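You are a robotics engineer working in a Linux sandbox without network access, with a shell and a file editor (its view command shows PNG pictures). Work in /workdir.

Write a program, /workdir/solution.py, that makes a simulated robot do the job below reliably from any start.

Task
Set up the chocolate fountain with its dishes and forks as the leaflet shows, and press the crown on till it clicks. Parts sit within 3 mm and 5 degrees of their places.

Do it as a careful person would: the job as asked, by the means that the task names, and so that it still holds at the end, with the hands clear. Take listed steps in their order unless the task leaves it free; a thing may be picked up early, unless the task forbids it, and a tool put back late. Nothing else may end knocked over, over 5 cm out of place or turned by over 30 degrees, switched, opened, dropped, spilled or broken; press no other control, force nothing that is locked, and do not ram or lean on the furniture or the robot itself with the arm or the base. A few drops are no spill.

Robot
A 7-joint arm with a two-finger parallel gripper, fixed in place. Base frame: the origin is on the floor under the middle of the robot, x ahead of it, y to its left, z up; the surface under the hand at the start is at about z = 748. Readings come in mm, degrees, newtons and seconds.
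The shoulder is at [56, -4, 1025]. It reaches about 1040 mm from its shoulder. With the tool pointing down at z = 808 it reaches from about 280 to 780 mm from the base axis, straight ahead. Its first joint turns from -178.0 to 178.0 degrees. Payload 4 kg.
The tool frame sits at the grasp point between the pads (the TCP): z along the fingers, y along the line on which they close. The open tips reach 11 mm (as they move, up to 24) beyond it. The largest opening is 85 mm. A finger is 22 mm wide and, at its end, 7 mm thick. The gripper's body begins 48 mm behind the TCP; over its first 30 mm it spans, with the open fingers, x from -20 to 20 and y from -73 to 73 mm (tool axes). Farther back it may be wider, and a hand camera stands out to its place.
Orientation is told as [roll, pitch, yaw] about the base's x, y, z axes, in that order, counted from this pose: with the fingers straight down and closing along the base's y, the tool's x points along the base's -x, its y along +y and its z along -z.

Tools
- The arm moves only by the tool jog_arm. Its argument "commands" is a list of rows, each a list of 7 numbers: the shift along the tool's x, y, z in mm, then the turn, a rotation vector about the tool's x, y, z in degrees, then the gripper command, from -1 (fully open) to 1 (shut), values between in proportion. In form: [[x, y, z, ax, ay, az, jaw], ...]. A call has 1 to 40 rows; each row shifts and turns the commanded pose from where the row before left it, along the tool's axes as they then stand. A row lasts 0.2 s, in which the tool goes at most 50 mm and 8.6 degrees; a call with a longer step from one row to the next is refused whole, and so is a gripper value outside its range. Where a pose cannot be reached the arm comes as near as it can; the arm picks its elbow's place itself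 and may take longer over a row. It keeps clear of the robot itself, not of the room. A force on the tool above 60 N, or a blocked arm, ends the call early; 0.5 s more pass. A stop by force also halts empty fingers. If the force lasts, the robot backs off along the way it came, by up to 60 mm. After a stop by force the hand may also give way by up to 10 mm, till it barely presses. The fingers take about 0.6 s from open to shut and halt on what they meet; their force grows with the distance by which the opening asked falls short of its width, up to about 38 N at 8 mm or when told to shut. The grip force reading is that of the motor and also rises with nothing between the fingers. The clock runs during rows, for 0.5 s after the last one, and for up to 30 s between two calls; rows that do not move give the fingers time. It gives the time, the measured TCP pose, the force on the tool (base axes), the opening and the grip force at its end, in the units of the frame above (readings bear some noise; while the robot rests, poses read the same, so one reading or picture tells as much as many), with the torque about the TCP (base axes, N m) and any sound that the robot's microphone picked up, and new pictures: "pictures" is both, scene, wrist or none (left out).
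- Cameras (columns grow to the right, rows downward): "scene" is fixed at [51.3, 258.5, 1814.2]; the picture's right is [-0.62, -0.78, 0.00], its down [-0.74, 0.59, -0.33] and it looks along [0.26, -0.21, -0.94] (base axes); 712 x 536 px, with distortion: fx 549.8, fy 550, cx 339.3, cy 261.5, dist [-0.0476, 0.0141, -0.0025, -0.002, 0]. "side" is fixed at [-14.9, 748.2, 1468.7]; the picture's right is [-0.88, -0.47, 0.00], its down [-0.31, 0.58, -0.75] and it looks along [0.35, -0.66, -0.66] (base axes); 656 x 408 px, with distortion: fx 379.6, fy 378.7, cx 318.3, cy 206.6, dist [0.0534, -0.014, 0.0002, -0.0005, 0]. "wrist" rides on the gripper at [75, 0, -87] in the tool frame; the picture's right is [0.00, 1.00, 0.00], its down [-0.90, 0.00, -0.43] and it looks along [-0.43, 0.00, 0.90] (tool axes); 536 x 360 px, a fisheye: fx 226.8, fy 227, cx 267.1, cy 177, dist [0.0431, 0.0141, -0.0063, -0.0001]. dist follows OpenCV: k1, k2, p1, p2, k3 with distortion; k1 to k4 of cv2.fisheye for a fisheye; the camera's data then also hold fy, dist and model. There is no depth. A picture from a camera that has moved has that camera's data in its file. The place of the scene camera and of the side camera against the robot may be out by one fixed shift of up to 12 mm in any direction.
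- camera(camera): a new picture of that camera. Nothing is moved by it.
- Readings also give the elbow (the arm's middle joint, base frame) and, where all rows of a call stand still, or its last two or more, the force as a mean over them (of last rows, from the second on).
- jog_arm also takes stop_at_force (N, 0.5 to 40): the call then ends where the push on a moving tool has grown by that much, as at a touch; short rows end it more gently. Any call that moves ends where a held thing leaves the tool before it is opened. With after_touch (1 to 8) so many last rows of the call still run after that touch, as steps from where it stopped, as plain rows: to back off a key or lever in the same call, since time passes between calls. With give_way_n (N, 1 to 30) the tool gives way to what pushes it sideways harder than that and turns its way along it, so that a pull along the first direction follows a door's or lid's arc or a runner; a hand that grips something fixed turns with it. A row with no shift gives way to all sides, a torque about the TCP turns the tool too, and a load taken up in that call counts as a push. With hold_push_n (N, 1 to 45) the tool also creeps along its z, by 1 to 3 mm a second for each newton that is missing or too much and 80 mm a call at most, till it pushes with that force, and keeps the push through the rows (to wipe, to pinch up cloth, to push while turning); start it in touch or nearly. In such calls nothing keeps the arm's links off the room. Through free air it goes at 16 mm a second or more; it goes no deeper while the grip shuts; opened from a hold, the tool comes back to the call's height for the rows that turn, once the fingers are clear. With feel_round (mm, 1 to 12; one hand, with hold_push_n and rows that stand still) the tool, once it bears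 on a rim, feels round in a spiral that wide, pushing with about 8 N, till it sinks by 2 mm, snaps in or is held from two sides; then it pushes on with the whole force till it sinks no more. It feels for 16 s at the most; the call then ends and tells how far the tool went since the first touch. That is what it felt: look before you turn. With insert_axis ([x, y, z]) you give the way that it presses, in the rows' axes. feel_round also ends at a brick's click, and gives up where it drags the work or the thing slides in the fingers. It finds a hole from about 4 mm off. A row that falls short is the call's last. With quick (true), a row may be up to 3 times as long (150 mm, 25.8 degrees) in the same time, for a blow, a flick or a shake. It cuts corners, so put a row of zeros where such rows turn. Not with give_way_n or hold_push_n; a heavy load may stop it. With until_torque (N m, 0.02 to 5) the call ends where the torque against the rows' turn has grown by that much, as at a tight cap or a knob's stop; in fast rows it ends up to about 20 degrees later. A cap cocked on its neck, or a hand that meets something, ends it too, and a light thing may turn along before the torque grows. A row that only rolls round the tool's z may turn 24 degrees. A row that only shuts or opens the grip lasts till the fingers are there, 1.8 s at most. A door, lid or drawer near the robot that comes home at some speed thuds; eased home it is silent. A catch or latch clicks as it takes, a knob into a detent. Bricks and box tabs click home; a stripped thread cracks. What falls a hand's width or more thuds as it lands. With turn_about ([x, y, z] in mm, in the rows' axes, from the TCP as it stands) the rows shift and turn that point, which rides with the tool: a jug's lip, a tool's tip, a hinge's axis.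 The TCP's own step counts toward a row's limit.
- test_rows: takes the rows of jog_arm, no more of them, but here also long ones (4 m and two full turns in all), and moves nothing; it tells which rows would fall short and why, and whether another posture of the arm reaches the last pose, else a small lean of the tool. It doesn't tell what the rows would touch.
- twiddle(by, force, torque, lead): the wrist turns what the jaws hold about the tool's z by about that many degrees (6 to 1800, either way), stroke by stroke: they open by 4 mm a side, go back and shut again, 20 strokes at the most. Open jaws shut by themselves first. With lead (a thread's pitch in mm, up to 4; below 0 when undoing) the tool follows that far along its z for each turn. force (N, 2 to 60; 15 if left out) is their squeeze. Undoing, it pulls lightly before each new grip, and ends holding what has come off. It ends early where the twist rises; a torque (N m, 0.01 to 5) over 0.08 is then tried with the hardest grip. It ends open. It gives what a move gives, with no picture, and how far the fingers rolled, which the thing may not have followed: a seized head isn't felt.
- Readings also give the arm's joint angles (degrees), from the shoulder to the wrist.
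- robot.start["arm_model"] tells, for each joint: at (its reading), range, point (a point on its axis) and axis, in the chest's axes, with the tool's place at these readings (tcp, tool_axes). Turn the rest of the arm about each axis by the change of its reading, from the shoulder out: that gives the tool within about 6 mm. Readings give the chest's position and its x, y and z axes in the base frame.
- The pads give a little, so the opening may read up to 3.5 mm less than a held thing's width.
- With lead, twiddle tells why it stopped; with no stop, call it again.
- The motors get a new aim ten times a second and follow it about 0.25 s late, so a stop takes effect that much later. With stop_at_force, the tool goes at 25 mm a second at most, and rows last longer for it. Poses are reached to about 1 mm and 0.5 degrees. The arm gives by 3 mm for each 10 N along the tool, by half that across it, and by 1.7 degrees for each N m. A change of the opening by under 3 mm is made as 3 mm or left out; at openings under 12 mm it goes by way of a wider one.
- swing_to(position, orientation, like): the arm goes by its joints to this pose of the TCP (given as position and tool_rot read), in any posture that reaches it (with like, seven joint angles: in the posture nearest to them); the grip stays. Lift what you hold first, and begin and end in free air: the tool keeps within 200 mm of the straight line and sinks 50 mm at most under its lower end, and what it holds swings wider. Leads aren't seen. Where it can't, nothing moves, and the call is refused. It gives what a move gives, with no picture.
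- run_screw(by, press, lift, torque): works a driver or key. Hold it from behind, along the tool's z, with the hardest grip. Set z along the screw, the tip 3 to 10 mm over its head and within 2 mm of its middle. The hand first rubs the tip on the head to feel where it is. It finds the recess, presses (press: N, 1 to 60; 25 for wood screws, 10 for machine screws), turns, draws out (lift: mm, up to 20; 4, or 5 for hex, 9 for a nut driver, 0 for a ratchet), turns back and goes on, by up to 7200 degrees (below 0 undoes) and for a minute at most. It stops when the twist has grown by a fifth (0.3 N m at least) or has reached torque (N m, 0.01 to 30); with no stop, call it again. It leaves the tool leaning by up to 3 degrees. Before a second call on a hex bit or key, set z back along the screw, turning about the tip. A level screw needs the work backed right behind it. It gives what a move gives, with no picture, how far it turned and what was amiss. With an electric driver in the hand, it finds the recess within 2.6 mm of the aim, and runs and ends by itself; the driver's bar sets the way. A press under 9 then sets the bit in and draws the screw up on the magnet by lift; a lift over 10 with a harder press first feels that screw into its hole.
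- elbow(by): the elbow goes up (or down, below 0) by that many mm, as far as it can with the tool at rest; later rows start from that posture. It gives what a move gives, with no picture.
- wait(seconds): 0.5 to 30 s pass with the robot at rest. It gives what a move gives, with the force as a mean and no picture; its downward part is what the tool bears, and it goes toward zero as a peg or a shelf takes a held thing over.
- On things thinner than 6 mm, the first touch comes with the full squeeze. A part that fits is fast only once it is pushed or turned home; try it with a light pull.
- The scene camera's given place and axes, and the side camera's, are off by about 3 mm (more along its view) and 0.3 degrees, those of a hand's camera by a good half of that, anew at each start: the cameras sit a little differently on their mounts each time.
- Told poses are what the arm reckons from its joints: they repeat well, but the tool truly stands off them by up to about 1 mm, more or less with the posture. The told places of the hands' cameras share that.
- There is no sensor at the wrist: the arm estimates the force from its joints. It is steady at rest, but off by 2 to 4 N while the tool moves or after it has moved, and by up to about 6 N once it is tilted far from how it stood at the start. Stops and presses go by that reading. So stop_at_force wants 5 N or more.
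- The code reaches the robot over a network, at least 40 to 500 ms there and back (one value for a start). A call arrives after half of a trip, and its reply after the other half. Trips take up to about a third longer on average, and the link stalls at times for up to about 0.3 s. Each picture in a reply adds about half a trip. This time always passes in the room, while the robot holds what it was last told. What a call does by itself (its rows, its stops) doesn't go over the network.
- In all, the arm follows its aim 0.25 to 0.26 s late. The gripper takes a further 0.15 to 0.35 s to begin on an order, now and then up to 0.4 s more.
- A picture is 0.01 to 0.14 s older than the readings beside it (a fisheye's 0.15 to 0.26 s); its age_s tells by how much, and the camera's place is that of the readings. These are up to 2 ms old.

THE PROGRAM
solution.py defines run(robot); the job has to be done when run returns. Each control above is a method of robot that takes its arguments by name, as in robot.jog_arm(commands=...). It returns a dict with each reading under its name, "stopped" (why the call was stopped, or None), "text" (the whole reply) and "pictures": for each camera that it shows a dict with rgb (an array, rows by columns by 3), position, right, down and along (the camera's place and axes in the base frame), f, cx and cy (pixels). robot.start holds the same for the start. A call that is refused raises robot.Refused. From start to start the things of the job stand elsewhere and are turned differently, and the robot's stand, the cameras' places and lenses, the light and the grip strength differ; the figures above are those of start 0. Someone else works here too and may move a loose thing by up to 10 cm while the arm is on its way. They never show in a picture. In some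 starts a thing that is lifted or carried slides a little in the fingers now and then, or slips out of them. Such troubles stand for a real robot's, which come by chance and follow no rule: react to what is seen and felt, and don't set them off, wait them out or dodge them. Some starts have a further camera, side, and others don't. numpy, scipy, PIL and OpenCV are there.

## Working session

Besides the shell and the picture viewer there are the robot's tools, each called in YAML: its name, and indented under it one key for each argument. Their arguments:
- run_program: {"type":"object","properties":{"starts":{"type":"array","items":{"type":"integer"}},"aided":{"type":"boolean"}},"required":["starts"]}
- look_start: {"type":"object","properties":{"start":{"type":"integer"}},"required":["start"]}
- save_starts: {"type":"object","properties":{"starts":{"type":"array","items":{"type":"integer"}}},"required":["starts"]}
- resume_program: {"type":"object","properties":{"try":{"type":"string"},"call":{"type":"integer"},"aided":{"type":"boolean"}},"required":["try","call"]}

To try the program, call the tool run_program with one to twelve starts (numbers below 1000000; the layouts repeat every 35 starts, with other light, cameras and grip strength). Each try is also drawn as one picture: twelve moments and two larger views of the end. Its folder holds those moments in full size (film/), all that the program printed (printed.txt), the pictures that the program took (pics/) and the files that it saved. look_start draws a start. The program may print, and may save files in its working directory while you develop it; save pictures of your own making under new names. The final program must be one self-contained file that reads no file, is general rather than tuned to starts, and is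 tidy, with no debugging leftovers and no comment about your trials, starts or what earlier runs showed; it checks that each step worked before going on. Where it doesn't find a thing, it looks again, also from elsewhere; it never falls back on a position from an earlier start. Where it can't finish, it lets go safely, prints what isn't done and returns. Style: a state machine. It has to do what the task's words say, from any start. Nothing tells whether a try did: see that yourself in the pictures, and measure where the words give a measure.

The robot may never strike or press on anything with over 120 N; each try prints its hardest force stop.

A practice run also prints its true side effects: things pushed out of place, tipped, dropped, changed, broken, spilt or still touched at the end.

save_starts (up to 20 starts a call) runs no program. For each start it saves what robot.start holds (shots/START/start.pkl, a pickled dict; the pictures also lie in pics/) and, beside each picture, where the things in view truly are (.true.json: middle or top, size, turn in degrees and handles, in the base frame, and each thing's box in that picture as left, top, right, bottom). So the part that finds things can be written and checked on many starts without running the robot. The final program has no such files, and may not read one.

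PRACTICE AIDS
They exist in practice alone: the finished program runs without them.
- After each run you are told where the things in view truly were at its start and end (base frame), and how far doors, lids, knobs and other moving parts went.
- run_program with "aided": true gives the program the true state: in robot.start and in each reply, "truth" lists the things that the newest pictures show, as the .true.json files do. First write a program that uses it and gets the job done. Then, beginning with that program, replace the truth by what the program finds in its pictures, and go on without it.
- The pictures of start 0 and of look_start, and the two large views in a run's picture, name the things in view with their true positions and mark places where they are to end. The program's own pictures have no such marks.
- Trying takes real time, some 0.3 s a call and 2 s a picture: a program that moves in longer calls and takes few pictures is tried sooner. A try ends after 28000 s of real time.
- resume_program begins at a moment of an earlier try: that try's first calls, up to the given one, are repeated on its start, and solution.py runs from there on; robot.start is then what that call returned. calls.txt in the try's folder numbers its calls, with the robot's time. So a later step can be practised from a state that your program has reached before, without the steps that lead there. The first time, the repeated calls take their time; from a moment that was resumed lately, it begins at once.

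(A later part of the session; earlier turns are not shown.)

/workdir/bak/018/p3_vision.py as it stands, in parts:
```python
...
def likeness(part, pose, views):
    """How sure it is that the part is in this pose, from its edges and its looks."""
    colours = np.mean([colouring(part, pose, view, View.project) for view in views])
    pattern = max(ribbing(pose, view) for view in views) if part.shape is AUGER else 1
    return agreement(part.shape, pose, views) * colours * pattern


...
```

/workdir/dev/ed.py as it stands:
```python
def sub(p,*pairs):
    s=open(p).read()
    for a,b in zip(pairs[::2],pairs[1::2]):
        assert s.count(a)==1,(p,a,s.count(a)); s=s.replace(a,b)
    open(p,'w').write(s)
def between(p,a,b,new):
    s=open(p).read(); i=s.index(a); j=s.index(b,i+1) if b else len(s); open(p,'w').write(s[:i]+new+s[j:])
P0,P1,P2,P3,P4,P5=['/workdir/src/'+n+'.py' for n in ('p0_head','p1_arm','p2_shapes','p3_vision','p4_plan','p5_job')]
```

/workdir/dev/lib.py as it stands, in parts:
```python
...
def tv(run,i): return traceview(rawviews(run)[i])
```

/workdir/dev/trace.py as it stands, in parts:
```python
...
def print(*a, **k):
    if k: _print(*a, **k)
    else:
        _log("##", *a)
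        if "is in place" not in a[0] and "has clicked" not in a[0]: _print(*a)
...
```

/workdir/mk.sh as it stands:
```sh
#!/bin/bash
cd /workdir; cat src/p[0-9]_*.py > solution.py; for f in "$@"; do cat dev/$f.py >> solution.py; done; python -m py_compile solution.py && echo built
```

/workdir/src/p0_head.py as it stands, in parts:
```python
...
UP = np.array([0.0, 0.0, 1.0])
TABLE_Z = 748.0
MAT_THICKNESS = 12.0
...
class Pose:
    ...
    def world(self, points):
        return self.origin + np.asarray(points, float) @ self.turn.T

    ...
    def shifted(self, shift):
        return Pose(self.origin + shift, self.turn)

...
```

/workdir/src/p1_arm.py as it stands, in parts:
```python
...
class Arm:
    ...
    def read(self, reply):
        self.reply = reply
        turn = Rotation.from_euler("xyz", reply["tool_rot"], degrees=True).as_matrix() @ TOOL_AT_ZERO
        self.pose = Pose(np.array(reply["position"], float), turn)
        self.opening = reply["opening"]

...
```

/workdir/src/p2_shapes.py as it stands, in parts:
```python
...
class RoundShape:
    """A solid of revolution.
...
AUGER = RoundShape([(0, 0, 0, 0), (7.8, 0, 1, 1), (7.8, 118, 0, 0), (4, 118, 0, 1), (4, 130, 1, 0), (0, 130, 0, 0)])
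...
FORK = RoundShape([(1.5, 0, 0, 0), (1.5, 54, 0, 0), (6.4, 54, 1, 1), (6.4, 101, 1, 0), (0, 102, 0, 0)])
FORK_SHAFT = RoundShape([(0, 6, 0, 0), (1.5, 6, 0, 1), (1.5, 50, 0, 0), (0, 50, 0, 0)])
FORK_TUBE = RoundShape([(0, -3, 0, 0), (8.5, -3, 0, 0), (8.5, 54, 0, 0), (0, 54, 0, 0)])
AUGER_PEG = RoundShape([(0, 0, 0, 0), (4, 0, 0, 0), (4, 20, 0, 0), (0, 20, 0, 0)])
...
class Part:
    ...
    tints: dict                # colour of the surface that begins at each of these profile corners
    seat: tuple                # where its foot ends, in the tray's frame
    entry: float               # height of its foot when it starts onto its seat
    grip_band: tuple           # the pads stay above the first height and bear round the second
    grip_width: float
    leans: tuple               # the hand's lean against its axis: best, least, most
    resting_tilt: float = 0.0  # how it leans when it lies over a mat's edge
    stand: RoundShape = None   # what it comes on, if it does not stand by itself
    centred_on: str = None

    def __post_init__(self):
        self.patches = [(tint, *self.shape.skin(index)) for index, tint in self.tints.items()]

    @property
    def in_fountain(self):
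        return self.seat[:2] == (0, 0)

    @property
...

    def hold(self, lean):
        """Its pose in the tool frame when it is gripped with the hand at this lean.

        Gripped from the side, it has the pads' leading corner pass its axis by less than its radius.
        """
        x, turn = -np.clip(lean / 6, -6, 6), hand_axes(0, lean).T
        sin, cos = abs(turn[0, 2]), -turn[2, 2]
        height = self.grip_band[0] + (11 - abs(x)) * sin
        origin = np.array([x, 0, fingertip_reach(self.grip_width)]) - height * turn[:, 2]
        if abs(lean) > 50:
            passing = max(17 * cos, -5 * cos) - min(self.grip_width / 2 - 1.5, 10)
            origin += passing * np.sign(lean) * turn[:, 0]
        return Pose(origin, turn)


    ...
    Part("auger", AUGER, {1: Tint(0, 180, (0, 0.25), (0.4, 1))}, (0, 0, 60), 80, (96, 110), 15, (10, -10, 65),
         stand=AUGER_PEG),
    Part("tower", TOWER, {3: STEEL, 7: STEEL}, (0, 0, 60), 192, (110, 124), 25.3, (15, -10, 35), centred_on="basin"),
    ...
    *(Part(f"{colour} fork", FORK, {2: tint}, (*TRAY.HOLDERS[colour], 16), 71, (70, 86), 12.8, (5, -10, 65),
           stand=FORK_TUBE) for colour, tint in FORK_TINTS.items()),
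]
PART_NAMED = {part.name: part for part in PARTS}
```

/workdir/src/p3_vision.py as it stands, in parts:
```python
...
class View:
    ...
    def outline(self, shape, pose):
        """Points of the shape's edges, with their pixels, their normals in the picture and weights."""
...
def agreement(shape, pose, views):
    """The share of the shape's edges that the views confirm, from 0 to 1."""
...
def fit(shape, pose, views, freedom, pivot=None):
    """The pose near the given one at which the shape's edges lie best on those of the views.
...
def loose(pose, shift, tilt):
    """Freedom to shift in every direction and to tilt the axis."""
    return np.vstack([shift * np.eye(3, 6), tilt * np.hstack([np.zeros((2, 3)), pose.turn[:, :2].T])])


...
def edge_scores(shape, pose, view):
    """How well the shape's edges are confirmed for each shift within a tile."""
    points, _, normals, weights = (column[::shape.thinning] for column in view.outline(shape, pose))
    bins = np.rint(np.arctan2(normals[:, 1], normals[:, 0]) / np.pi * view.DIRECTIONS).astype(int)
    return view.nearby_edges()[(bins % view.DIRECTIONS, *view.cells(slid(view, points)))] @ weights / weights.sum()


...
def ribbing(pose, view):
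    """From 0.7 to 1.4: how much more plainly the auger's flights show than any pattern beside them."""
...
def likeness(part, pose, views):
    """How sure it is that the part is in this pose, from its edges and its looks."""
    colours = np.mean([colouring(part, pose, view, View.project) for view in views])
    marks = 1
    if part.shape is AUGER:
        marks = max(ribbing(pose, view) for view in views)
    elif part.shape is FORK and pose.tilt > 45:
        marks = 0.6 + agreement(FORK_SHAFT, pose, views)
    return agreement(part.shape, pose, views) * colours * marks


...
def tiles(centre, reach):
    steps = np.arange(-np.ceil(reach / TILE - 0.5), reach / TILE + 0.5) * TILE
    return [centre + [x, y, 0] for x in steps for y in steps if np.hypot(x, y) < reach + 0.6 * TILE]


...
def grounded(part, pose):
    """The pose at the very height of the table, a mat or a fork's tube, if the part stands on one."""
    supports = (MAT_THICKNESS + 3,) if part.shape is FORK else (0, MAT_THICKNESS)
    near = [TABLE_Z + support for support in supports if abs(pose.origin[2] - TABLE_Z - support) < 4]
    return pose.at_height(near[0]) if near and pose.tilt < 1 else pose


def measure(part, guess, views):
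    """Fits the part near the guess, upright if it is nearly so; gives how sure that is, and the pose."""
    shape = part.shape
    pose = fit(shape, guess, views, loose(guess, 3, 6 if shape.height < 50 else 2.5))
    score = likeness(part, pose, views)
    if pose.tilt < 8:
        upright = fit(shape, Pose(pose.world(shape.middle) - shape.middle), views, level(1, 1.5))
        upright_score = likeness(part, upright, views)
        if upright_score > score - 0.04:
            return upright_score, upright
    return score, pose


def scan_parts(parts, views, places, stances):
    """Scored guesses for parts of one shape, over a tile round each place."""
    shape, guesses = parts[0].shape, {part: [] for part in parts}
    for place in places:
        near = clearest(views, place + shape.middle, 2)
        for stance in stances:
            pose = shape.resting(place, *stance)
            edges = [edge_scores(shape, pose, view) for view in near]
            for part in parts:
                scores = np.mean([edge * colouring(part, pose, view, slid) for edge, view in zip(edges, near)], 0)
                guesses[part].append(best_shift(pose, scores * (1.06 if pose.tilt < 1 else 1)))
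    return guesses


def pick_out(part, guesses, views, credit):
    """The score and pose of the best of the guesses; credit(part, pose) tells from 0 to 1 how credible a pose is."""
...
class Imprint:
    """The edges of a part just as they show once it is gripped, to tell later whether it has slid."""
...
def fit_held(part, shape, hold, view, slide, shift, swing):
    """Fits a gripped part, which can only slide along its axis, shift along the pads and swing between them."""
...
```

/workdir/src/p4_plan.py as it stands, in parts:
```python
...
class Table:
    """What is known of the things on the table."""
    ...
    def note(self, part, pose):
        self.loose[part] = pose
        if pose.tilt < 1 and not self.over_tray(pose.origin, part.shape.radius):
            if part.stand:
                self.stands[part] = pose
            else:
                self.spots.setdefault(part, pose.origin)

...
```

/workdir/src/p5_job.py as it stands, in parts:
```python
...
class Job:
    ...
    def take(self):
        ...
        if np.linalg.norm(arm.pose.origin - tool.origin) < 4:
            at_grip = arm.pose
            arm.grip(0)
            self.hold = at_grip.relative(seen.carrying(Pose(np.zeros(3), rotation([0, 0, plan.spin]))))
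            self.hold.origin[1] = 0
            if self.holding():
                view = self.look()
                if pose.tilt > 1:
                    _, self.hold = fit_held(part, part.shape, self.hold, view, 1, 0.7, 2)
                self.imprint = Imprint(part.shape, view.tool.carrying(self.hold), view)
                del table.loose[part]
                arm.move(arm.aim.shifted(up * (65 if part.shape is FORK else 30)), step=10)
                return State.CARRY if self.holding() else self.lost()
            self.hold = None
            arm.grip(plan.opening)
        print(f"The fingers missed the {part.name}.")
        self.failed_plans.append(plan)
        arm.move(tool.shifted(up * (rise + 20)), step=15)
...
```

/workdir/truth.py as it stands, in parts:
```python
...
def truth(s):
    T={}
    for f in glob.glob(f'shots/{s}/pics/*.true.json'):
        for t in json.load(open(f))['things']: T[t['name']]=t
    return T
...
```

View /workdir/v/m1.jpg

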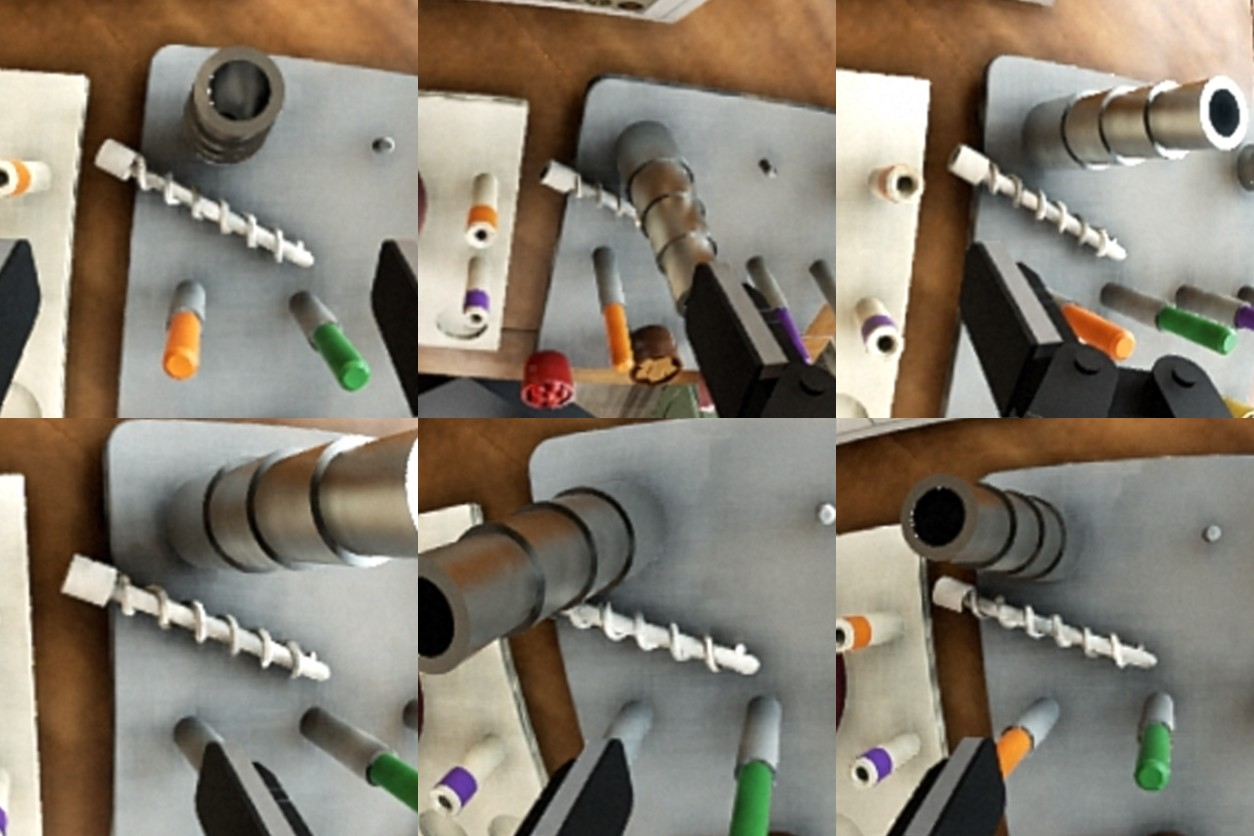

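```bash
cd /workdir && cat > /tmp/e.py <<'E'
exec(open('dev/ed.py').read())
sub(P2,'''FORK_SHAFT = RoundShape([(0, 6, 0, 0), (1.5, 6, 0, 1), (1.5, 50, 0, 0), (0, 50, 0, 0)])
''','''LYING_AUGER = RoundShape([(0, 0, 0, 0), (7.8, 0, 1, 1.5), (7.8, 20, 0.7, 0), (4.2, 20, 0, 0.7), (4.2, 123, 0, 1),
                          (2.5, 130, 1.5, 0), (0, 130, 0, 0)])
LYING_FORK = RoundShape([(1.5, 8, 0, 0.6), (1.5, 54, 0, 0), (6.4, 54, 1, 1), (6.4, 101, 1, 0), (0, 102, 0, 0)])
''','''    centred_on: str = None
''','''    lying: RoundShape = None   # its outline when it lies on its side, if that is another
    centred_on: str = None
''','''    def hold(self, lean):''','''    def outline(self, pose):
        return self.lying if self.lying and pose.tilt > 45 else self.shape

    def hold(self, lean):''','stand=AUGER_PEG)','stand=AUGER_PEG, lying=LYING_AUGER)','stand=FORK_TUBE)','stand=FORK_TUBE, lying=LYING_FORK)')
sub(P3,'''    marks = 1
    if part.shape is AUGER:
        marks = max(ribbing(pose, view) for view in views)
    elif part.shape is FORK and pose.tilt > 45:
        marks = 0.6 + agreement(FORK_SHAFT, pose, views)
    return agreement(part.shape, pose, views) * colours * marks
''','''    pattern = max(ribbing(pose, view) for view in views) if part.shape is AUGER else 1
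    return agreement(part.outline(pose), pose, views) * colours * pattern
''','''    shape = part.shape
    pose = fit(shape, guess, views, loose(''','''    shape = part.outline(guess)
    pose = fit(shape, guess, views, loose(''','''edge_scores(shape, pose, view) for view in near]''','''edge_scores(parts[0].outline(pose), pose, view) for view in near]''')
sub(P5,'''fit_held(part, part.shape, self.hold''','''fit_held(part, part.outline(pose), self.hold''','''Imprint(part.shape, view''','''Imprint(part.outline(pose), view''')
E
python /tmp/e.py; cat > dev/fell.py <<'E'
"re-runs the search after each drop that left a part lying"
exec(open('dev/lib.py').read())
import re
for d in sys.argv[2:]:
    L=open(d+'/trace.txt').read().split('\n'); run=d[5:]
    for k,l in enumerate(L):
        m=re.match(r'## The (.*) (has left the fingers|is not seated)',l)
        if not m or not any(w in m[1] for w in sys.argv[1].split(',')): continue
        part=PART_NAMED[m[1]]; e=next(i for i in range(k,len(L)) if L[i].startswith('  search')); ids=[int(x.split()[1]) for x in L[e-6:e] if x.startswith('  view')][-3:]
        V=[tv(run,i) for i in ids]; tr=[v.truth[n] for v in V for n in v.truth if all(w in n for w in part.name.split())]
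        if not tr or tr[0]['tilt']<45: continue
        c=np.array(tr[0]['centre']); T=Table(); T.frame=T.tray=V[0].tray; T.placed=V[0].placed
        for p,q in V[0].loose.items():
            if p is not part: T.note(p,q)
        s=[pick_out(part,scan_parts([part],V,tiles(c*[1,1,0]+[25,-30,748],150),st(part))[part],V,T.credit) for st in (standing,fallen)]
        nxt=[tv(run,i) for i in (ids[-1]+1,ids[-1]+2)]; cs,cp=measure(part,s[1][1],nxt); h=part.shape.height/2
        print(run,part.name,tr[0]['tilt'],f'standing {s[0][0]:.2f} fallen {s[1][0]:.2f}',(s[1][1].world([0,0,h])-c).round(1),f'close {cs:.2f}',(cp.world([0,0,h])-c).round(1),round(cp.tilt))
E
python dev/fell.py auger,fork runs/017* runs/018_start166 runs/019*
```

```text
017_start126 blue fork 107 standing 0.06 fallen 0.48 [-2.5 -1.6 -4.9] close 0.59 [-3.  -1.5 -0.8] 103
017_start129 green fork 90 standing 0.05 fallen 0.60 [-0.5 -1.2  2.3] close 0.62 [-1.  -0.7  3.8] 91
017_start158 purple fork 90 standing 0.10 fallen 0.42 [-1.7 -1.4 -1.7] close 0.53 [ 0.8 -2.2 -4. ] 88
018_start166 orange fork 90 standing 0.09 fallen 0.67 [0.3 1.6 2.4] close 0.67 [0.6 1.3 2.8] 89
019_start158 blue fork 90 standing 0.06 fallen 0.57 [-0.3 -0.5  0.7] close 0.56 [-0.4 -0.4  2. ] 89
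019_start181 purple fork 90 standing 0.11 fallen 0.64 [-0.3  1.3  3.9] close 0.65 [0.6 1.1 3.4] 91
019_start188 auger 90 standing 0.34 fallen 0.54 [-0.3  0.8  1.2] close 0.50 [0.3 0.2 0.6] 89
```

```bash
cd /workdir && cat > /tmp/e.py <<'E'
exec(open('dev/ed.py').read())
between(P3,'def grounded(','def measure(','''def grounded(part, pose):
    """The pose at the very height of the table, a mat or a fork's tube, if the part stands or lies flat on one."""
    supports, height = (0, MAT_THICKNESS), pose.origin[2] - TABLE_Z
    if part.stand and abs(pose.tilt - 90) < 3:
        height = pose.world(part.grip_band[1] * UP)[2] - part.shape.radius - TABLE_Z
    elif pose.tilt >= 1:
        return pose
    elif part.shape is FORK:
        supports = (MAT_THICKNESS + 3,)
    return next((pose.shifted((support - height) * UP) for support in supports if abs(height - support) < 4.5), pose)


''')
E
python /tmp/e.py; ./mk.sh trace; grep -v "^  view\|elbow" runs/019_start188/trace.txt | grep -m1 -B6 -A5 "missed the fudge" | cut -c1-160
```

```text
built
  measure 0.71 [70. 71.] [-134.1 -267.3   13. ] tilt 0.0 ERR [-0.2  0.9  1.3] truetilt 0
FIND_PART fudge dish -> TAKE t=548 call 272 cpu 186 J3 0.1
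  plan Plan(lean=5, spin=np.float64(30.0), opening=64, rest=None) [30.  5. -0.]
  measure 0.71 [70. 70. 73.] [-134.2 -267.3   12.9] tilt 0.0 ERR [-0.2  0.9  1.2] truetilt 0
  jog 280 {'stop_at_force': 8} [-135.6 -267.2   50.4] tilt 175.2 F [-1.7, 2.2, 1.7] w 64.0  
  grip 0.0 39.3
## The fingers missed the fudge dish.
TAKE fudge dish -> FIND_PART t=565 call 283 cpu 187 J3 1.9
  measure 0.00 [1. 0.] [-135.9 -267.2   13.4] tilt 0.0 ERR [-80.5  16.7   1.7] truetilt 0
  search fudge dish 0.64 [ -90.1 -335.9   13.8] tilt 0.0 ERR [0.4 0.4 2.1] truetilt 0
FIND_PART fudge dish -> FIND_PART t=577 call 294 cpu 188 J3 -6.7
  measure 0.75 [76. 73.] [ -90.1 -336.    13.4] tilt 0.0 ERR [0.5 0.3 1.7] truetilt 0
```

run_program:
  starts: [68,166,211,213,216,219,222,225,228,231,234,237]
  aided: true

```text
start 68: the program ran to its end; ended at 1031 s after 537 calls; force stops 0; side effects: none; picture: runs/020_start68/film.png
truly, at the start (base frame, mm): chocolate fountain base middle [264.0, 530.0, 786.0], turned -45.0 degrees; fountain basin middle [59.0, 834.0, 775.0], turned -45.0 degrees; spiral auger middle [541.0, 382.0, 825.0], turned -44.0 degrees; fountain tower middle [477.0, 444.0, 828.0], turned -44.0 degrees; large fountain tier middle [46.0, 638.0, 776.0], turned -45.0 degrees; middle fountain tier middle [-65.0, 735.0, 775.0], turned -45.0 degrees; small fountain tier middle [176.0, 743.0, 773.0], turned -45.0 degrees; strawberry dish middle [428.0, 219.0, 780.0], turned -44.0 degrees; marshmallow dish middle [295.0, 298.0, 780.0], turned -116.0 degrees; banana dish middle [450.0, 104.0, 775.0], turned 164.0 degrees; fudge dish middle [355.0, 196.0, 775.0], turned -134.0 degrees; blue dipping fork middle [545.0, 244.0, 814.0], turned -44.0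 degrees; green dipping fork middle [451.0, 337.0, 814.0], turned -44.0 degrees; orange dipping fork middle [404.0, 383.0, 814.0], turned -44.0 degrees; purple dipping fork middle [498.0, 291.0, 814.0], turned -44.0 degrees; fountain crown middle [605.0, 319.0, 772.0], turned -44.0 degrees
truly, at the end (base frame, mm): chocolate fountain base middle [264.0, 530.0, 786.0], turned -45.0 degrees; fountain basin middle [293.0, 558.0, 819.0], turned -68.0 degrees; spiral auger middle [293.0, 558.0, 873.0], turned -11.0 degrees; fountain tower middle [293.0, 557.0, 876.0], turned -22.0 degrees; large fountain tier middle [294.0, 557.0, 854.0], turned -68.0 degrees; middle fountain tier middle [294.0, 557.0, 886.0], turned -76.0 degrees; small fountain tier middle [293.0, 557.0, 917.0], turned -60.0 degrees; strawberry dish middle [136.0, 538.0, 776.0], turned 30.0 degrees; marshmallow dish middle [181.0, 492.0, 776.0], turned -71.0 degrees; banana dish middle [226.0, 447.0, 776.0], turned -121.0 degrees; fudge dish middle [272.0, 402.0, 776.0], turned -128.0 degrees; blue dipping fork middle [179.0, 598.0, 816.0], turned 7.0 degrees; green dipping fork middle [232.0, 651.0, 816.0], turned -6.0 degrees; orange dipping fork middle [384.0, 498.0, 816.0], turned -29.0 degrees; purple dipping fork middle [332.0, 446.0, 816.0], turned -15.0 degrees; fountain crown middle [293.0, 557.0, 948.0], turned -23.0 degrees
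The fountain is set up.

start 166: the program ran to its end; ended at 1083 s after 586 calls; force stops 0; side effects: none; picture: runs/020_start166/film.png
truly, at the start (base frame, mm): chocolate fountain base middle [370.0, 354.0, 786.0], turned -45.0 degrees; fountain basin middle [165.0, 658.0, 775.0], turned -45.0 degrees; spiral auger middle [653.0, 212.0, 825.0], turned -45.0 degrees; fountain tower middle [590.0, 276.0, 828.0], turned -45.0 degrees; large fountain tier middle [153.0, 461.0, 776.0], turned -45.0 degrees; middle fountain tier middle [-35.0, 560.0, 770.0], turned 4.0 degrees; small fountain tier middle [283.0, 566.0, 773.0], turned -45.0 degrees; strawberry dish middle [539.0, 51.0, 780.0], turned -45.0 degrees; marshmallow dish middle [445.0, 144.0, 780.0], turned -45.0 degrees; banana dish middle [585.0, 4.0, 780.0], turned -45.0 degrees; fudge dish middle [492.0, 98.0, 780.0], turned -45.0 degrees; blue dipping fork middle [656.0, 75.0, 814.0], turned -45.0 degrees; green dipping fork middle [563.0, 169.0, 814.0], turned -45.0 degrees; orange dipping fork middle [516.0, 215.0, 814.0], turned -45.0 degrees; purple dipping fork middle [609.0, 122.0, 814.0], turned -45.0 degrees; fountain crown middle [717.0, 149.0, 772.0], turned -45.0 degrees
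truly, at the end (base frame, mm): chocolate fountain base middle [370.0, 354.0, 786.0], turned -45.0 degrees; fountain basin middle [398.0, 382.0, 819.0], turned -92.0 degrees; spiral auger middle [398.0, 382.0, 873.0], turned -23.0 degrees; fountain tower middle [398.0, 382.0, 876.0], turned -29.0 degrees; large fountain tier middle [399.0, 381.0, 854.0], turned -74.0 degrees; middle fountain tier middle [399.0, 382.0, 886.0], turned -61.0 degrees; small fountain tier middle [399.0, 382.0, 917.0], turned -64.0 degrees; strawberry dish middle [242.0, 361.0, 776.0], turned 53.0 degrees; marshmallow dish middle [287.0, 316.0, 776.0], turned -75.0 degrees; banana dish middle [332.0, 271.0, 776.0], turned 70.0 degrees; fudge dish middle [378.0, 226.0, 776.0], turned 4.0 degrees; blue dipping fork middle [286.0, 422.0, 816.0], turned 4.0 degrees; green dipping fork middle [338.0, 474.0, 816.0], turned 1.0 degrees; orange dipping fork middle [491.0, 321.0, 816.0], turned -28.0 degrees; purple dipping fork middle [438.0, 269.0, 816.0], turned -22.0 degrees; fountain crown middle [398.0, 382.0, 948.0], turned -17.0 degrees
The fudge dish is not seated.
The fountain is set up.

start 211: the program ran to its end; ended at 882 s after 509 calls; force stops 0; side effects: none; picture: runs/020_start211/film.png
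truly, at the start (base frame, mm): chocolate fountain base middle [264.0, 460.0, 786.0], turned -45.0 degrees; fountain basin middle [47.0, 760.0, 775.0], turned -43.0 degrees; spiral auger middle [547.0, 318.0, 825.0], turned -45.0 degrees; fountain tower middle [484.0, 382.0, 828.0], turned -45.0 degrees; large fountain tier middle [42.0, 563.0, 776.0], turned -43.0 degrees; middle fountain tier middle [-74.0, 656.0, 775.0], turned -43.0 degrees; small fountain tier middle [168.0, 673.0, 773.0], turned -43.0 degrees; strawberry dish middle [368.0, 159.0, 780.0], turned 124.0 degrees; marshmallow dish middle [323.0, 238.0, 780.0], turned -45.0 degrees; banana dish middle [479.0, 110.0, 780.0], turned -45.0 degrees; fudge dish middle [427.0, 62.0, 774.0], turned -63.0 degrees; blue dipping fork middle [550.0, 181.0, 814.0], turned -45.0 degrees; green dipping fork middle [457.0, 274.0, 814.0], turned -45.0 degrees; orange dipping fork middle [410.0, 321.0, 814.0], turned -45.0 degrees; purple dipping fork middle [503.0, 228.0, 814.0], turned -45.0 degrees; fountain crown middle [611.0, 255.0, 772.0], turned -45.0 degrees
truly, at the end (base frame, mm): chocolate fountain base middle [264.0, 460.0, 786.0], turned -45.0 degrees; fountain basin middle [292.0, 488.0, 819.0], turned -73.0 degrees; spiral auger middle [292.0, 488.0, 873.0], turned -7.0 degrees; fountain tower middle [292.0, 488.0, 876.0], turned -13.0 degrees; large fountain tier middle [292.0, 489.0, 854.0], turned -64.0 degrees; middle fountain tier middle [292.0, 489.0, 886.0], turned -78.0 degrees; small fountain tier middle [292.0, 488.0, 917.0], turned -57.0 degrees; strawberry dish middle [136.0, 467.0, 776.0], turned -169.0 degrees; marshmallow dish middle [181.0, 420.0, 776.0], turned 18.0 degrees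; banana dish middle [226.0, 377.0, 776.0], turned 46.0 degrees; fudge dish middle [272.0, 332.0, 776.0], turned -30.0 degrees; blue dipping fork middle [180.0, 527.0, 816.0], turned 7.0 degrees; green dipping fork middle [232.0, 580.0, 816.0], turned -7.0 degrees; orange dipping fork middle [385.0, 427.0, 816.0], turned -37.0 degrees; purple dipping fork middle [332.0, 375.0, 816.0], turned -23.0 degrees; fountain crown middle [292.0, 488.0, 948.0], turned 0.0 degrees
The fountain is set up.

start 213: the program ran to its end; ended at 866 s after 525 calls; force stops 0; side effects: none; picture: runs/020_start213/film.png
truly, at the start (base frame, mm): chocolate fountain base middle [335.0, 318.0, 786.0], turned -45.0 degrees; fountain basin middle [115.0, 620.0, 775.0], turned -42.0 degrees; spiral auger middle [618.0, 177.0, 825.0], turned -45.0 degrees; fountain tower middle [554.0, 240.0, 828.0], turned -45.0 degrees; large fountain tier middle [113.0, 423.0, 776.0], turned -42.0 degrees; middle fountain tier middle [-77.0, 531.0, 770.0], turned -35.0 degrees; small fountain tier middle [237.0, 535.0, 773.0], turned -42.0 degrees; strawberry dish middle [567.0, -91.0, 775.0], turned 145.0 degrees; marshmallow dish middle [368.0, 48.0, 774.0], turned 34.0 degrees; banana dish middle [429.0, -11.0, 774.0], turned -40.0 degrees; fudge dish middle [457.0, 62.0, 780.0], turned -45.0 degrees; blue dipping fork middle [621.0, 40.0, 814.0], turned -45.0 degrees; green dipping fork middle [528.0, 133.0, 814.0], turned -45.0 degrees; orange dipping fork middle [481.0, 180.0, 814.0], turned -45.0 degrees; purple dipping fork middle [574.0, 86.0, 814.0], turned -45.0 degrees; fountain crown middle [682.0, 113.0, 772.0], turned -45.0 degrees
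truly, at the end (base frame, mm): chocolate fountain base middle [335.0, 318.0, 786.0], turned -45.0 degrees; fountain basin middle [363.0, 346.0, 819.0], turned -72.0 degrees; spiral auger middle [363.0, 346.0, 873.0], turned -8.0 degrees; fountain tower middle [363.0, 345.0, 876.0], turned -25.0 degrees; large fountain tier middle [363.0, 345.0, 854.0], turned -101.0 degrees; middle fountain tier middle [364.0, 346.0, 886.0], turned -93.0 degrees; small fountain tier middle [363.0, 345.0, 917.0], turned -71.0 degrees; strawberry dish middle [207.0, 326.0, 776.0], turned -64.0 degrees; marshmallow dish middle [253.0, 279.0, 776.0], turned -13.0 degrees; banana dish middle [297.0, 236.0, 776.0], turned 45.0 degrees; fudge dish middle [343.0, 189.0, 776.0], turned -16.0 degrees; blue dipping fork middle [250.0, 386.0, 816.0], turned 15.0 degrees; green dipping fork middle [303.0, 438.0, 816.0], turned 0.0 degrees; orange dipping fork middle [455.0, 286.0, 816.0], turned -31.0 degrees; purple dipping fork middle [403.0, 234.0, 816.0], turned -16.0 degrees; fountain crown middle [363.0, 345.0, 948.0], turned -8.0 degrees
The fountain is set up.

start 216: the program ran to its end; ended at 883 s after 512 calls; force stops 0; side effects: none; picture: runs/020_start216/film.png
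truly, at the start (base frame, mm): chocolate fountain base middle [300.0, 354.0, 786.0], turned -45.0 degrees; fountain basin middle [91.0, 646.0, 775.0], turned -43.0 degrees; spiral auger middle [583.0, 212.0, 825.0], turned -45.0 degrees; fountain tower middle [519.0, 276.0, 828.0], turned -45.0 degrees; large fountain tier middle [84.0, 449.0, 776.0], turned -43.0 degrees; middle fountain tier middle [-48.0, 505.0, 775.0], turned -30.0 degrees; small fountain tier middle [211.0, 558.0, 773.0], turned -43.0 degrees; strawberry dish middle [442.0, -16.0, 775.0], turned -139.0 degrees; marshmallow dish middle [308.0, 113.0, 774.0], turned -168.0 degrees; banana dish middle [485.0, -59.0, 775.0], turned 51.0 degrees; fudge dish middle [398.0, 79.0, 780.0], turned 162.0 degrees; blue dipping fork middle [585.0, 75.0, 814.0], turned -45.0 degrees; green dipping fork middle [492.0, 168.0, 814.0], turned -45.0 degrees; orange dipping fork middle [445.0, 215.0, 814.0], turned -45.0 degrees; purple dipping fork middle [539.0, 122.0, 814.0], turned -45.0 degrees; fountain crown middle [646.0, 149.0, 772.0], turned -45.0 degrees
truly, at the end (base frame, mm): chocolate fountain base middle [300.0, 354.0, 786.0], turned -45.0 degrees; fountain basin middle [329.0, 382.0, 819.0], turned -81.0 degrees; spiral auger middle [329.0, 382.0, 873.0], turned -15.0 degrees; fountain tower middle [328.0, 382.0, 876.0], turned -21.0 degrees; large fountain tier middle [328.0, 382.0, 854.0], turned -81.0 degrees; middle fountain tier middle [328.0, 382.0, 886.0], turned -83.0 degrees; small fountain tier middle [328.0, 382.0, 917.0], turned -65.0 degrees; strawberry dish middle [171.0, 361.0, 776.0], turned -65.0 degrees; marshmallow dish middle [216.0, 316.0, 776.0], turned -48.0 degrees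; banana dish middle [261.0, 270.0, 776.0], turned 168.0 degrees; fudge dish middle [307.0, 225.0, 776.0], turned -168.0 degrees; blue dipping fork middle [215.0, 422.0, 816.0], turned 14.0 degrees; green dipping fork middle [267.0, 474.0, 816.0], turned 0.0 degrees; orange dipping fork middle [420.0, 321.0, 816.0], turned -30.0 degrees; purple dipping fork middle [368.0, 269.0, 816.0], turned -23.0 degrees; fountain crown middle [328.0, 382.0, 948.0], turned -15.0 degrees
The fountain is set up.

start 219: the program ran to its end; ended at 1141 s after 604 calls; force stops 0; side effects: none; picture: runs/020_start219/film.png
truly, at the start (base frame, mm): chocolate fountain base middle [300.0, 354.0, 786.0], turned -45.0 degrees; fountain basin middle [105.0, 646.0, 775.0], turned -45.0 degrees; spiral auger middle [583.0, 212.0, 825.0], turned -45.0 degrees; fountain tower middle [519.0, 276.0, 828.0], turned -45.0 degrees; large fountain tier middle [93.0, 449.0, 776.0], turned -45.0 degrees; middle fountain tier middle [-19.0, 546.0, 775.0], turned -45.0 degrees; small fountain tier middle [222.0, 555.0, 773.0], turned -45.0 degrees; strawberry dish middle [468.0, 51.0, 780.0], turned -45.0 degrees; marshmallow dish middle [375.0, 144.0, 780.0], turned -45.0 degrees; banana dish middle [515.0, 4.0, 780.0], turned -45.0 degrees; fudge dish middle [421.0, 98.0, 780.0], turned -45.0 degrees; blue dipping fork middle [585.0, 75.0, 814.0], turned -45.0 degrees; green dipping fork middle [492.0, 168.0, 814.0], turned -45.0 degrees; orange dipping fork middle [445.0, 215.0, 814.0], turned -45.0 degrees; purple dipping fork middle [539.0, 122.0, 814.0], turned -45.0 degrees; fountain crown middle [544.0, -66.0, 760.0], turned 151.0 degrees
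truly, at the end (base frame, mm): chocolate fountain base middle [300.0, 354.0, 786.0], turned -45.0 degrees; fountain basin middle [328.0, 381.0, 819.0], turned -75.0 degrees; spiral auger middle [327.0, 381.0, 873.0], turned -16.0 degrees; fountain tower middle [328.0, 381.0, 876.0], turned -51.0 degrees; large fountain tier middle [328.0, 381.0, 854.0], turned -74.0 degrees; middle fountain tier middle [328.0, 381.0, 886.0], turned -90.0 degrees; small fountain tier middle [328.0, 381.0, 917.0], turned -66.0 degrees; strawberry dish middle [171.0, 361.0, 776.0], turned 52.0 degrees; marshmallow dish middle [216.0, 316.0, 776.0], turned -75.0 degrees; banana dish middle [262.0, 270.0, 776.0], turned 68.0 degrees; fudge dish middle [308.0, 225.0, 776.0], turned 8.0 degrees; blue dipping fork middle [215.0, 421.0, 816.0], turned 12.0 degrees; green dipping fork middle [267.0, 474.0, 816.0], turned 0.0 degrees; orange dipping fork middle [420.0, 321.0, 816.0], turned -32.0 degrees; purple dipping fork middle [368.0, 269.0, 816.0], turned -16.0 degrees; fountain crown middle [328.0, 381.0, 948.0], turned -105.0 degrees
The fountain is set up.

start 222: the program ran to its end; ended at 788 s after 420 calls; force stops 0; side effects: none; picture: runs/020_start222/film.png
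truly, at the start (base frame, mm): chocolate fountain base middle [300.0, 495.0, 786.0], turned -45.0 degrees; fountain basin middle [98.0, 787.0, 775.0], turned -49.0 degrees; spiral auger middle [583.0, 354.0, 825.0], turned -45.0 degrees; fountain tower middle [272.0, 291.0, 816.0], turned 55.0 degrees; large fountain tier middle [73.0, 592.0, 776.0], turned -49.0 degrees; middle fountain tier middle [-32.0, 696.0, 775.0], turned -49.0 degrees; small fountain tier middle [209.0, 688.0, 773.0], turned -49.0 degrees; strawberry dish middle [468.0, 193.0, 780.0], turned -45.0 degrees; marshmallow dish middle [375.0, 286.0, 780.0], turned -45.0 degrees; banana dish middle [493.0, 73.0, 775.0], turned 28.0 degrees; fudge dish middle [421.0, 239.0, 780.0], turned -45.0 degrees; blue dipping fork middle [585.0, 217.0, 814.0], turned -45.0 degrees; green dipping fork middle [492.0, 310.0, 814.0], turned -45.0 degrees; orange dipping fork middle [445.0, 357.0, 814.0], turned -45.0 degrees; purple dipping fork middle [539.0, 263.0, 814.0], turned -45.0 degrees; fountain crown middle [363.0, 195.0, 760.0], turned -125.0 degrees
truly, at the end (base frame, mm): chocolate fountain base middle [300.0, 495.0, 786.0], turned -45.0 degrees; fountain basin middle [328.0, 523.0, 819.0], turned -80.0 degrees; spiral auger middle [327.0, 523.0, 873.0], turned -22.0 degrees; fountain tower middle [272.0, 291.0, 816.0], turned 55.0 degrees; large fountain tier middle [73.0, 592.0, 776.0], turned -49.0 degrees; middle fountain tier middle [-32.0, 696.0, 775.0], turned -49.0 degrees; small fountain tier middle [209.0, 688.0, 773.0], turned -49.0 degrees; strawberry dish middle [172.0, 502.0, 776.0], turned 24.0 degrees; marshmallow dish middle [216.0, 457.0, 776.0], turned -97.0 degrees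; banana dish middle [261.0, 412.0, 776.0], turned 85.0 degrees; fudge dish middle [307.0, 365.0, 776.0], turned 16.0 degrees; blue dipping fork middle [215.0, 563.0, 816.0], turned 7.0 degrees; green dipping fork middle [267.0, 615.0, 816.0], turned -7.0 degrees; orange dipping fork middle [420.0, 463.0, 816.0], turned -37.0 degrees; purple dipping fork middle [367.0, 410.0, 816.0], turned -24.0 degrees; fountain crown middle [363.0, 195.0, 760.0], turned -125.0 degrees
Not done: the tower is not in place; the large tier is not in place; the middle tier is not in place; the small tier is not in place; the crown is not in place; the crown has not clicked.

start 225: the program ran to its end; ended at 959 s after 524 calls; force stops 0; side effects: none; picture: runs/020_start225/film.png
truly, at the start (base frame, mm): chocolate fountain base middle [412.0, 38.0, 786.0], turned -90.0 degrees; fountain basin middle [469.0, 422.0, 775.0], turned -86.0 degrees; spiral auger middle [512.0, -262.0, 825.0], turned -90.0 degrees; fountain tower middle [512.0, -172.0, 828.0], turned -90.0 degrees; large fountain tier middle [330.0, 283.0, 776.0], turned -86.0 degrees; middle fountain tier middle [269.0, 406.0, 775.0], turned 15.0 degrees; small fountain tier middle [497.0, 275.0, 773.0], turned -86.0 degrees; strawberry dish middle [317.0, -295.0, 780.0], turned -90.0 degrees; marshmallow dish middle [248.0, -184.0, 774.0], turned -95.0 degrees; banana dish middle [296.0, -392.0, 780.0], turned -42.0 degrees; fudge dish middle [317.0, -229.0, 780.0], turned -90.0 degrees; blue dipping fork middle [417.0, -361.0, 814.0], turned -90.0 degrees; green dipping fork middle [417.0, -229.0, 814.0], turned -90.0 degrees; orange dipping fork middle [417.0, -163.0, 814.0], turned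 -90.0 degrees; purple dipping fork middle [417.0, -295.0, 814.0], turned -90.0 degrees; fountain crown middle [512.0, -352.0, 772.0], turned -90.0 degrees
truly, at the end (base frame, mm): chocolate fountain base middle [412.0, 38.0, 786.0], turned -90.0 degrees; fountain basin middle [453.0, 38.0, 819.0], turned -147.0 degrees; spiral auger middle [453.0, 38.0, 873.0], turned -57.0 degrees; fountain tower middle [454.0, 38.0, 876.0], turned -70.0 degrees; large fountain tier middle [454.0, 38.0, 854.0], turned -151.0 degrees; middle fountain tier middle [453.0, 38.0, 886.0], turned -37.0 degrees; small fountain tier middle [454.0, 38.0, 917.0], turned -108.0 degrees; strawberry dish middle [326.0, 135.0, 776.0], turned 25.0 degrees; marshmallow dish middle [326.0, 71.0, 776.0], turned 52.0 degrees; banana dish middle [326.0, 6.0, 776.0], turned 63.0 degrees; fudge dish middle [326.0, -58.0, 776.0], turned -51.0 degrees; blue dipping fork middle [400.0, 146.0, 816.0], turned -23.0 degrees; green dipping fork middle [474.0, 146.0, 816.0], turned -37.0 degrees; orange dipping fork middle [474.0, -70.0, 816.0], turned -76.0 degrees; purple dipping fork middle [400.0, -70.0, 816.0], turned -68.0 degrees; fountain crown middle [454.0, 38.0, 948.0], turned -61.0 degrees
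The fountain is set up.

start 228: the program ran to its end; ended at 943 s after 492 calls; force stops 0; side effects: none; picture: runs/020_start228/film.png
truly, at the start (base frame, mm): chocolate fountain base middle [229.0, 495.0, 786.0], turned -45.0 degrees; fountain basin middle [24.0, 799.0, 775.0], turned -45.0 degrees; spiral auger middle [512.0, 354.0, 825.0], turned -45.0 degrees; fountain tower middle [448.0, 417.0, 828.0], turned -45.0 degrees; large fountain tier middle [11.0, 602.0, 776.0], turned -45.0 degrees; middle fountain tier middle [-101.0, 700.0, 775.0], turned -45.0 degrees; small fountain tier middle [141.0, 707.0, 773.0], turned -45.0 degrees; strawberry dish middle [438.0, 91.0, 780.0], turned 139.0 degrees; marshmallow dish middle [304.0, 286.0, 780.0], turned -45.0 degrees; banana dish middle [332.0, 159.0, 774.0], turned -120.0 degrees; fudge dish middle [351.0, 239.0, 780.0], turned -45.0 degrees; blue dipping fork middle [515.0, 217.0, 814.0], turned -45.0 degrees; green dipping fork middle [421.0, 310.0, 814.0], turned -45.0 degrees; orange dipping fork middle [375.0, 357.0, 814.0], turned -45.0 degrees; purple dipping fork middle [468.0, 263.0, 814.0], turned -45.0 degrees; fountain crown middle [575.0, 290.0, 772.0], turned -45.0 degrees
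truly, at the end (base frame, mm): chocolate fountain base middle [229.0, 495.0, 786.0], turned -45.0 degrees; fountain basin middle [257.0, 522.0, 819.0], turned -68.0 degrees; spiral auger middle [257.0, 523.0, 873.0], turned -12.0 degrees; fountain tower middle [256.0, 522.0, 876.0], turned -23.0 degrees; large fountain tier middle [256.0, 522.0, 854.0], turned -68.0 degrees; middle fountain tier middle [256.0, 522.0, 886.0], turned -79.0 degrees; small fountain tier middle [256.0, 522.0, 917.0], turned -60.0 degrees; strawberry dish middle [100.0, 503.0, 776.0], turned -139.0 degrees; marshmallow dish middle [146.0, 457.0, 776.0], turned 0.0 degrees; banana dish middle [191.0, 412.0, 776.0], turned -59.0 degrees; fudge dish middle [236.0, 367.0, 776.0], turned 23.0 degrees; blue dipping fork middle [144.0, 563.0, 816.0], turned 13.0 degrees; green dipping fork middle [196.0, 615.0, 816.0], turned -7.0 degrees; orange dipping fork middle [349.0, 463.0, 816.0], turned -30.0 degrees; purple dipping fork middle [297.0, 410.0, 816.0], turned -15.0 degrees; fountain crown middle [256.0, 522.0, 948.0], turned 1.0 degrees
The fountain is set up.

start 231: the program ran to its end; ended at 898 s after 513 calls; force stops 0; side effects: none; picture: runs/020_start231/film.png
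truly, at the start (base frame, mm): chocolate fountain base middle [300.0, 354.0, 786.0], turned -45.0 degrees; fountain basin middle [94.0, 658.0, 775.0], turned -45.0 degrees; spiral auger middle [583.0, 212.0, 825.0], turned -45.0 degrees; fountain tower middle [519.0, 276.0, 828.0], turned -45.0 degrees; large fountain tier middle [82.0, 461.0, 776.0], turned -45.0 degrees; middle fountain tier middle [-30.0, 559.0, 775.0], turned -45.0 degrees; small fountain tier middle [212.0, 566.0, 773.0], turned -45.0 degrees; strawberry dish middle [468.0, 51.0, 780.0], turned -45.0 degrees; marshmallow dish middle [336.0, 138.0, 780.0], turned -83.0 degrees; banana dish middle [515.0, 4.0, 780.0], turned -45.0 degrees; fudge dish middle [421.0, 98.0, 780.0], turned -45.0 degrees; blue dipping fork middle [585.0, 75.0, 814.0], turned -45.0 degrees; green dipping fork middle [492.0, 168.0, 814.0], turned -45.0 degrees; orange dipping fork middle [445.0, 215.0, 814.0], turned -45.0 degrees; purple dipping fork middle [539.0, 122.0, 814.0], turned -45.0 degrees; fountain crown middle [646.0, 149.0, 772.0], turned -45.0 degrees
truly, at the end (base frame, mm): chocolate fountain base middle [300.0, 354.0, 786.0], turned -45.0 degrees; fountain basin middle [329.0, 381.0, 819.0], turned -83.0 degrees; spiral auger middle [328.0, 382.0, 873.0], turned -18.0 degrees; fountain tower middle [329.0, 381.0, 876.0], turned -22.0 degrees; large fountain tier middle [330.0, 381.0, 854.0], turned -75.0 degrees; middle fountain tier middle [330.0, 381.0, 886.0], turned -90.0 degrees; small fountain tier middle [330.0, 381.0, 917.0], turned -67.0 degrees; strawberry dish middle [171.0, 362.0, 776.0], turned 52.0 degrees; marshmallow dish middle [216.0, 315.0, 776.0], turned -122.0 degrees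; banana dish middle [261.0, 270.0, 776.0], turned 68.0 degrees; fudge dish middle [306.0, 226.0, 776.0], turned 8.0 degrees; blue dipping fork middle [215.0, 422.0, 816.0], turned 15.0 degrees; green dipping fork middle [267.0, 474.0, 816.0], turned -1.0 degrees; orange dipping fork middle [420.0, 321.0, 816.0], turned -31.0 degrees; purple dipping fork middle [368.0, 269.0, 816.0], turned -22.0 degrees; fountain crown middle [329.0, 381.0, 948.0], turned -16.0 degrees
The fountain is set up.

start 234: the program ran to its end; ended at 794 s after 496 calls; force stops 0; side effects: none; picture: runs/020_start234/film.png
truly, at the start (base frame, mm): chocolate fountain base middle [335.0, 460.0, 786.0], turned -45.0 degrees; fountain basin middle [118.0, 763.0, 775.0], turned -43.0 degrees; spiral auger middle [618.0, 318.0, 825.0], turned -45.0 degrees; fountain tower middle [554.0, 382.0, 828.0], turned -45.0 degrees; large fountain tier middle [114.0, 566.0, 776.0], turned -43.0 degrees; middle fountain tier middle [-31.0, 617.0, 775.0], turned 16.0 degrees; small fountain tier middle [239.0, 676.0, 773.0], turned -43.0 degrees; strawberry dish middle [419.0, 185.0, 780.0], turned 20.0 degrees; marshmallow dish middle [382.0, 256.0, 780.0], turned -122.0 degrees; banana dish middle [541.0, 82.0, 780.0], turned 143.0 degrees; fudge dish middle [459.0, 100.0, 774.0], turned 128.0 degrees; blue dipping fork middle [621.0, 181.0, 814.0], turned -45.0 degrees; green dipping fork middle [527.0, 275.0, 814.0], turned -45.0 degrees; orange dipping fork middle [481.0, 321.0, 814.0], turned -45.0 degrees; purple dipping fork middle [574.0, 228.0, 814.0], turned -45.0 degrees; fountain crown middle [682.0, 255.0, 772.0], turned -45.0 degrees
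truly, at the end (base frame, mm): chocolate fountain base middle [335.0, 460.0, 786.0], turned -45.0 degrees; fountain basin middle [364.0, 487.0, 819.0], turned -65.0 degrees; spiral auger middle [364.0, 488.0, 873.0], turned -12.0 degrees; fountain tower middle [365.0, 487.0, 876.0], turned -72.0 degrees; large fountain tier middle [365.0, 486.0, 854.0], turned -72.0 degrees; middle fountain tier middle [365.0, 487.0, 886.0], turned -20.0 degrees; small fountain tier middle [365.0, 487.0, 917.0], turned -57.0 degrees; strawberry dish middle [206.0, 467.0, 776.0], turned 95.0 degrees; marshmallow dish middle [251.0, 421.0, 776.0], turned -168.0 degrees; banana dish middle [297.0, 376.0, 776.0], turned -120.0 degrees; fudge dish middle [342.0, 331.0, 776.0], turned 149.0 degrees; blue dipping fork middle [250.0, 527.0, 816.0], turned 8.0 degrees; green dipping fork middle [302.0, 580.0, 816.0], turned -9.0 degrees; orange dipping fork middle [455.0, 427.0, 816.0], turned -37.0 degrees; purple dipping fork middle [403.0, 375.0, 816.0], turned -23.0 degrees; fountain crown middle [365.0, 487.0, 948.0], turned -7.0 degrees
The fountain is set up.

start 237: the program ran to its end; ended at 948 s after 511 calls; force stops 0; side effects: none; picture: runs/020_start237/film.png
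truly, at the start (base frame, mm): chocolate fountain base middle [335.0, 530.0, 786.0], turned -45.0 degrees; fountain basin middle [127.0, 821.0, 775.0], turned -43.0 degrees; spiral auger middle [618.0, 389.0, 825.0], turned -45.0 degrees; fountain tower middle [554.0, 453.0, 828.0], turned -45.0 degrees; large fountain tier middle [122.0, 624.0, 776.0], turned -43.0 degrees; middle fountain tier middle [-73.0, 732.0, 770.0], turned -102.0 degrees; small fountain tier middle [248.0, 733.0, 773.0], turned -43.0 degrees; strawberry dish middle [503.0, 228.0, 780.0], turned -45.0 degrees; marshmallow dish middle [373.0, 313.0, 780.0], turned 128.0 degrees; banana dish middle [550.0, 181.0, 780.0], turned -45.0 degrees; fudge dish middle [561.0, 95.0, 768.0], turned -25.0 degrees; blue dipping fork middle [621.0, 252.0, 814.0], turned -45.0 degrees; green dipping fork middle [528.0, 345.0, 814.0], turned -45.0 degrees; orange dipping fork middle [481.0, 392.0, 814.0], turned -45.0 degrees; purple dipping fork middle [574.0, 298.0, 814.0], turned -45.0 degrees; fountain crown middle [682.0, 325.0, 772.0], turned -45.0 degrees
truly, at the end (base frame, mm): chocolate fountain base middle [335.0, 530.0, 786.0], turned -45.0 degrees; fountain basin middle [363.0, 558.0, 819.0], turned -66.0 degrees; spiral auger middle [363.0, 558.0, 873.0], turned -21.0 degrees; fountain tower middle [363.0, 558.0, 876.0], turned -7.0 degrees; large fountain tier middle [363.0, 557.0, 854.0], turned -65.0 degrees; middle fountain tier middle [364.0, 558.0, 886.0], turned -147.0 degrees; small fountain tier middle [363.0, 558.0, 917.0], turned -57.0 degrees; strawberry dish middle [206.0, 538.0, 776.0], turned 27.0 degrees; marshmallow dish middle [253.0, 492.0, 776.0], turned 75.0 degrees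; banana dish middle [297.0, 448.0, 776.0], turned 68.0 degrees; fudge dish middle [342.0, 402.0, 776.0], turned -3.0 degrees; blue dipping fork middle [250.0, 598.0, 816.0], turned 7.0 degrees; green dipping fork middle [303.0, 651.0, 816.0], turned -13.0 degrees; orange dipping fork middle [455.0, 498.0, 816.0], turned -38.0 degrees; purple dipping fork middle [403.0, 445.0, 816.0], turned -26.0 degrees; fountain crown middle [363.0, 558.0, 948.0], turned -6.0 degrees
The fountain is set up.
```

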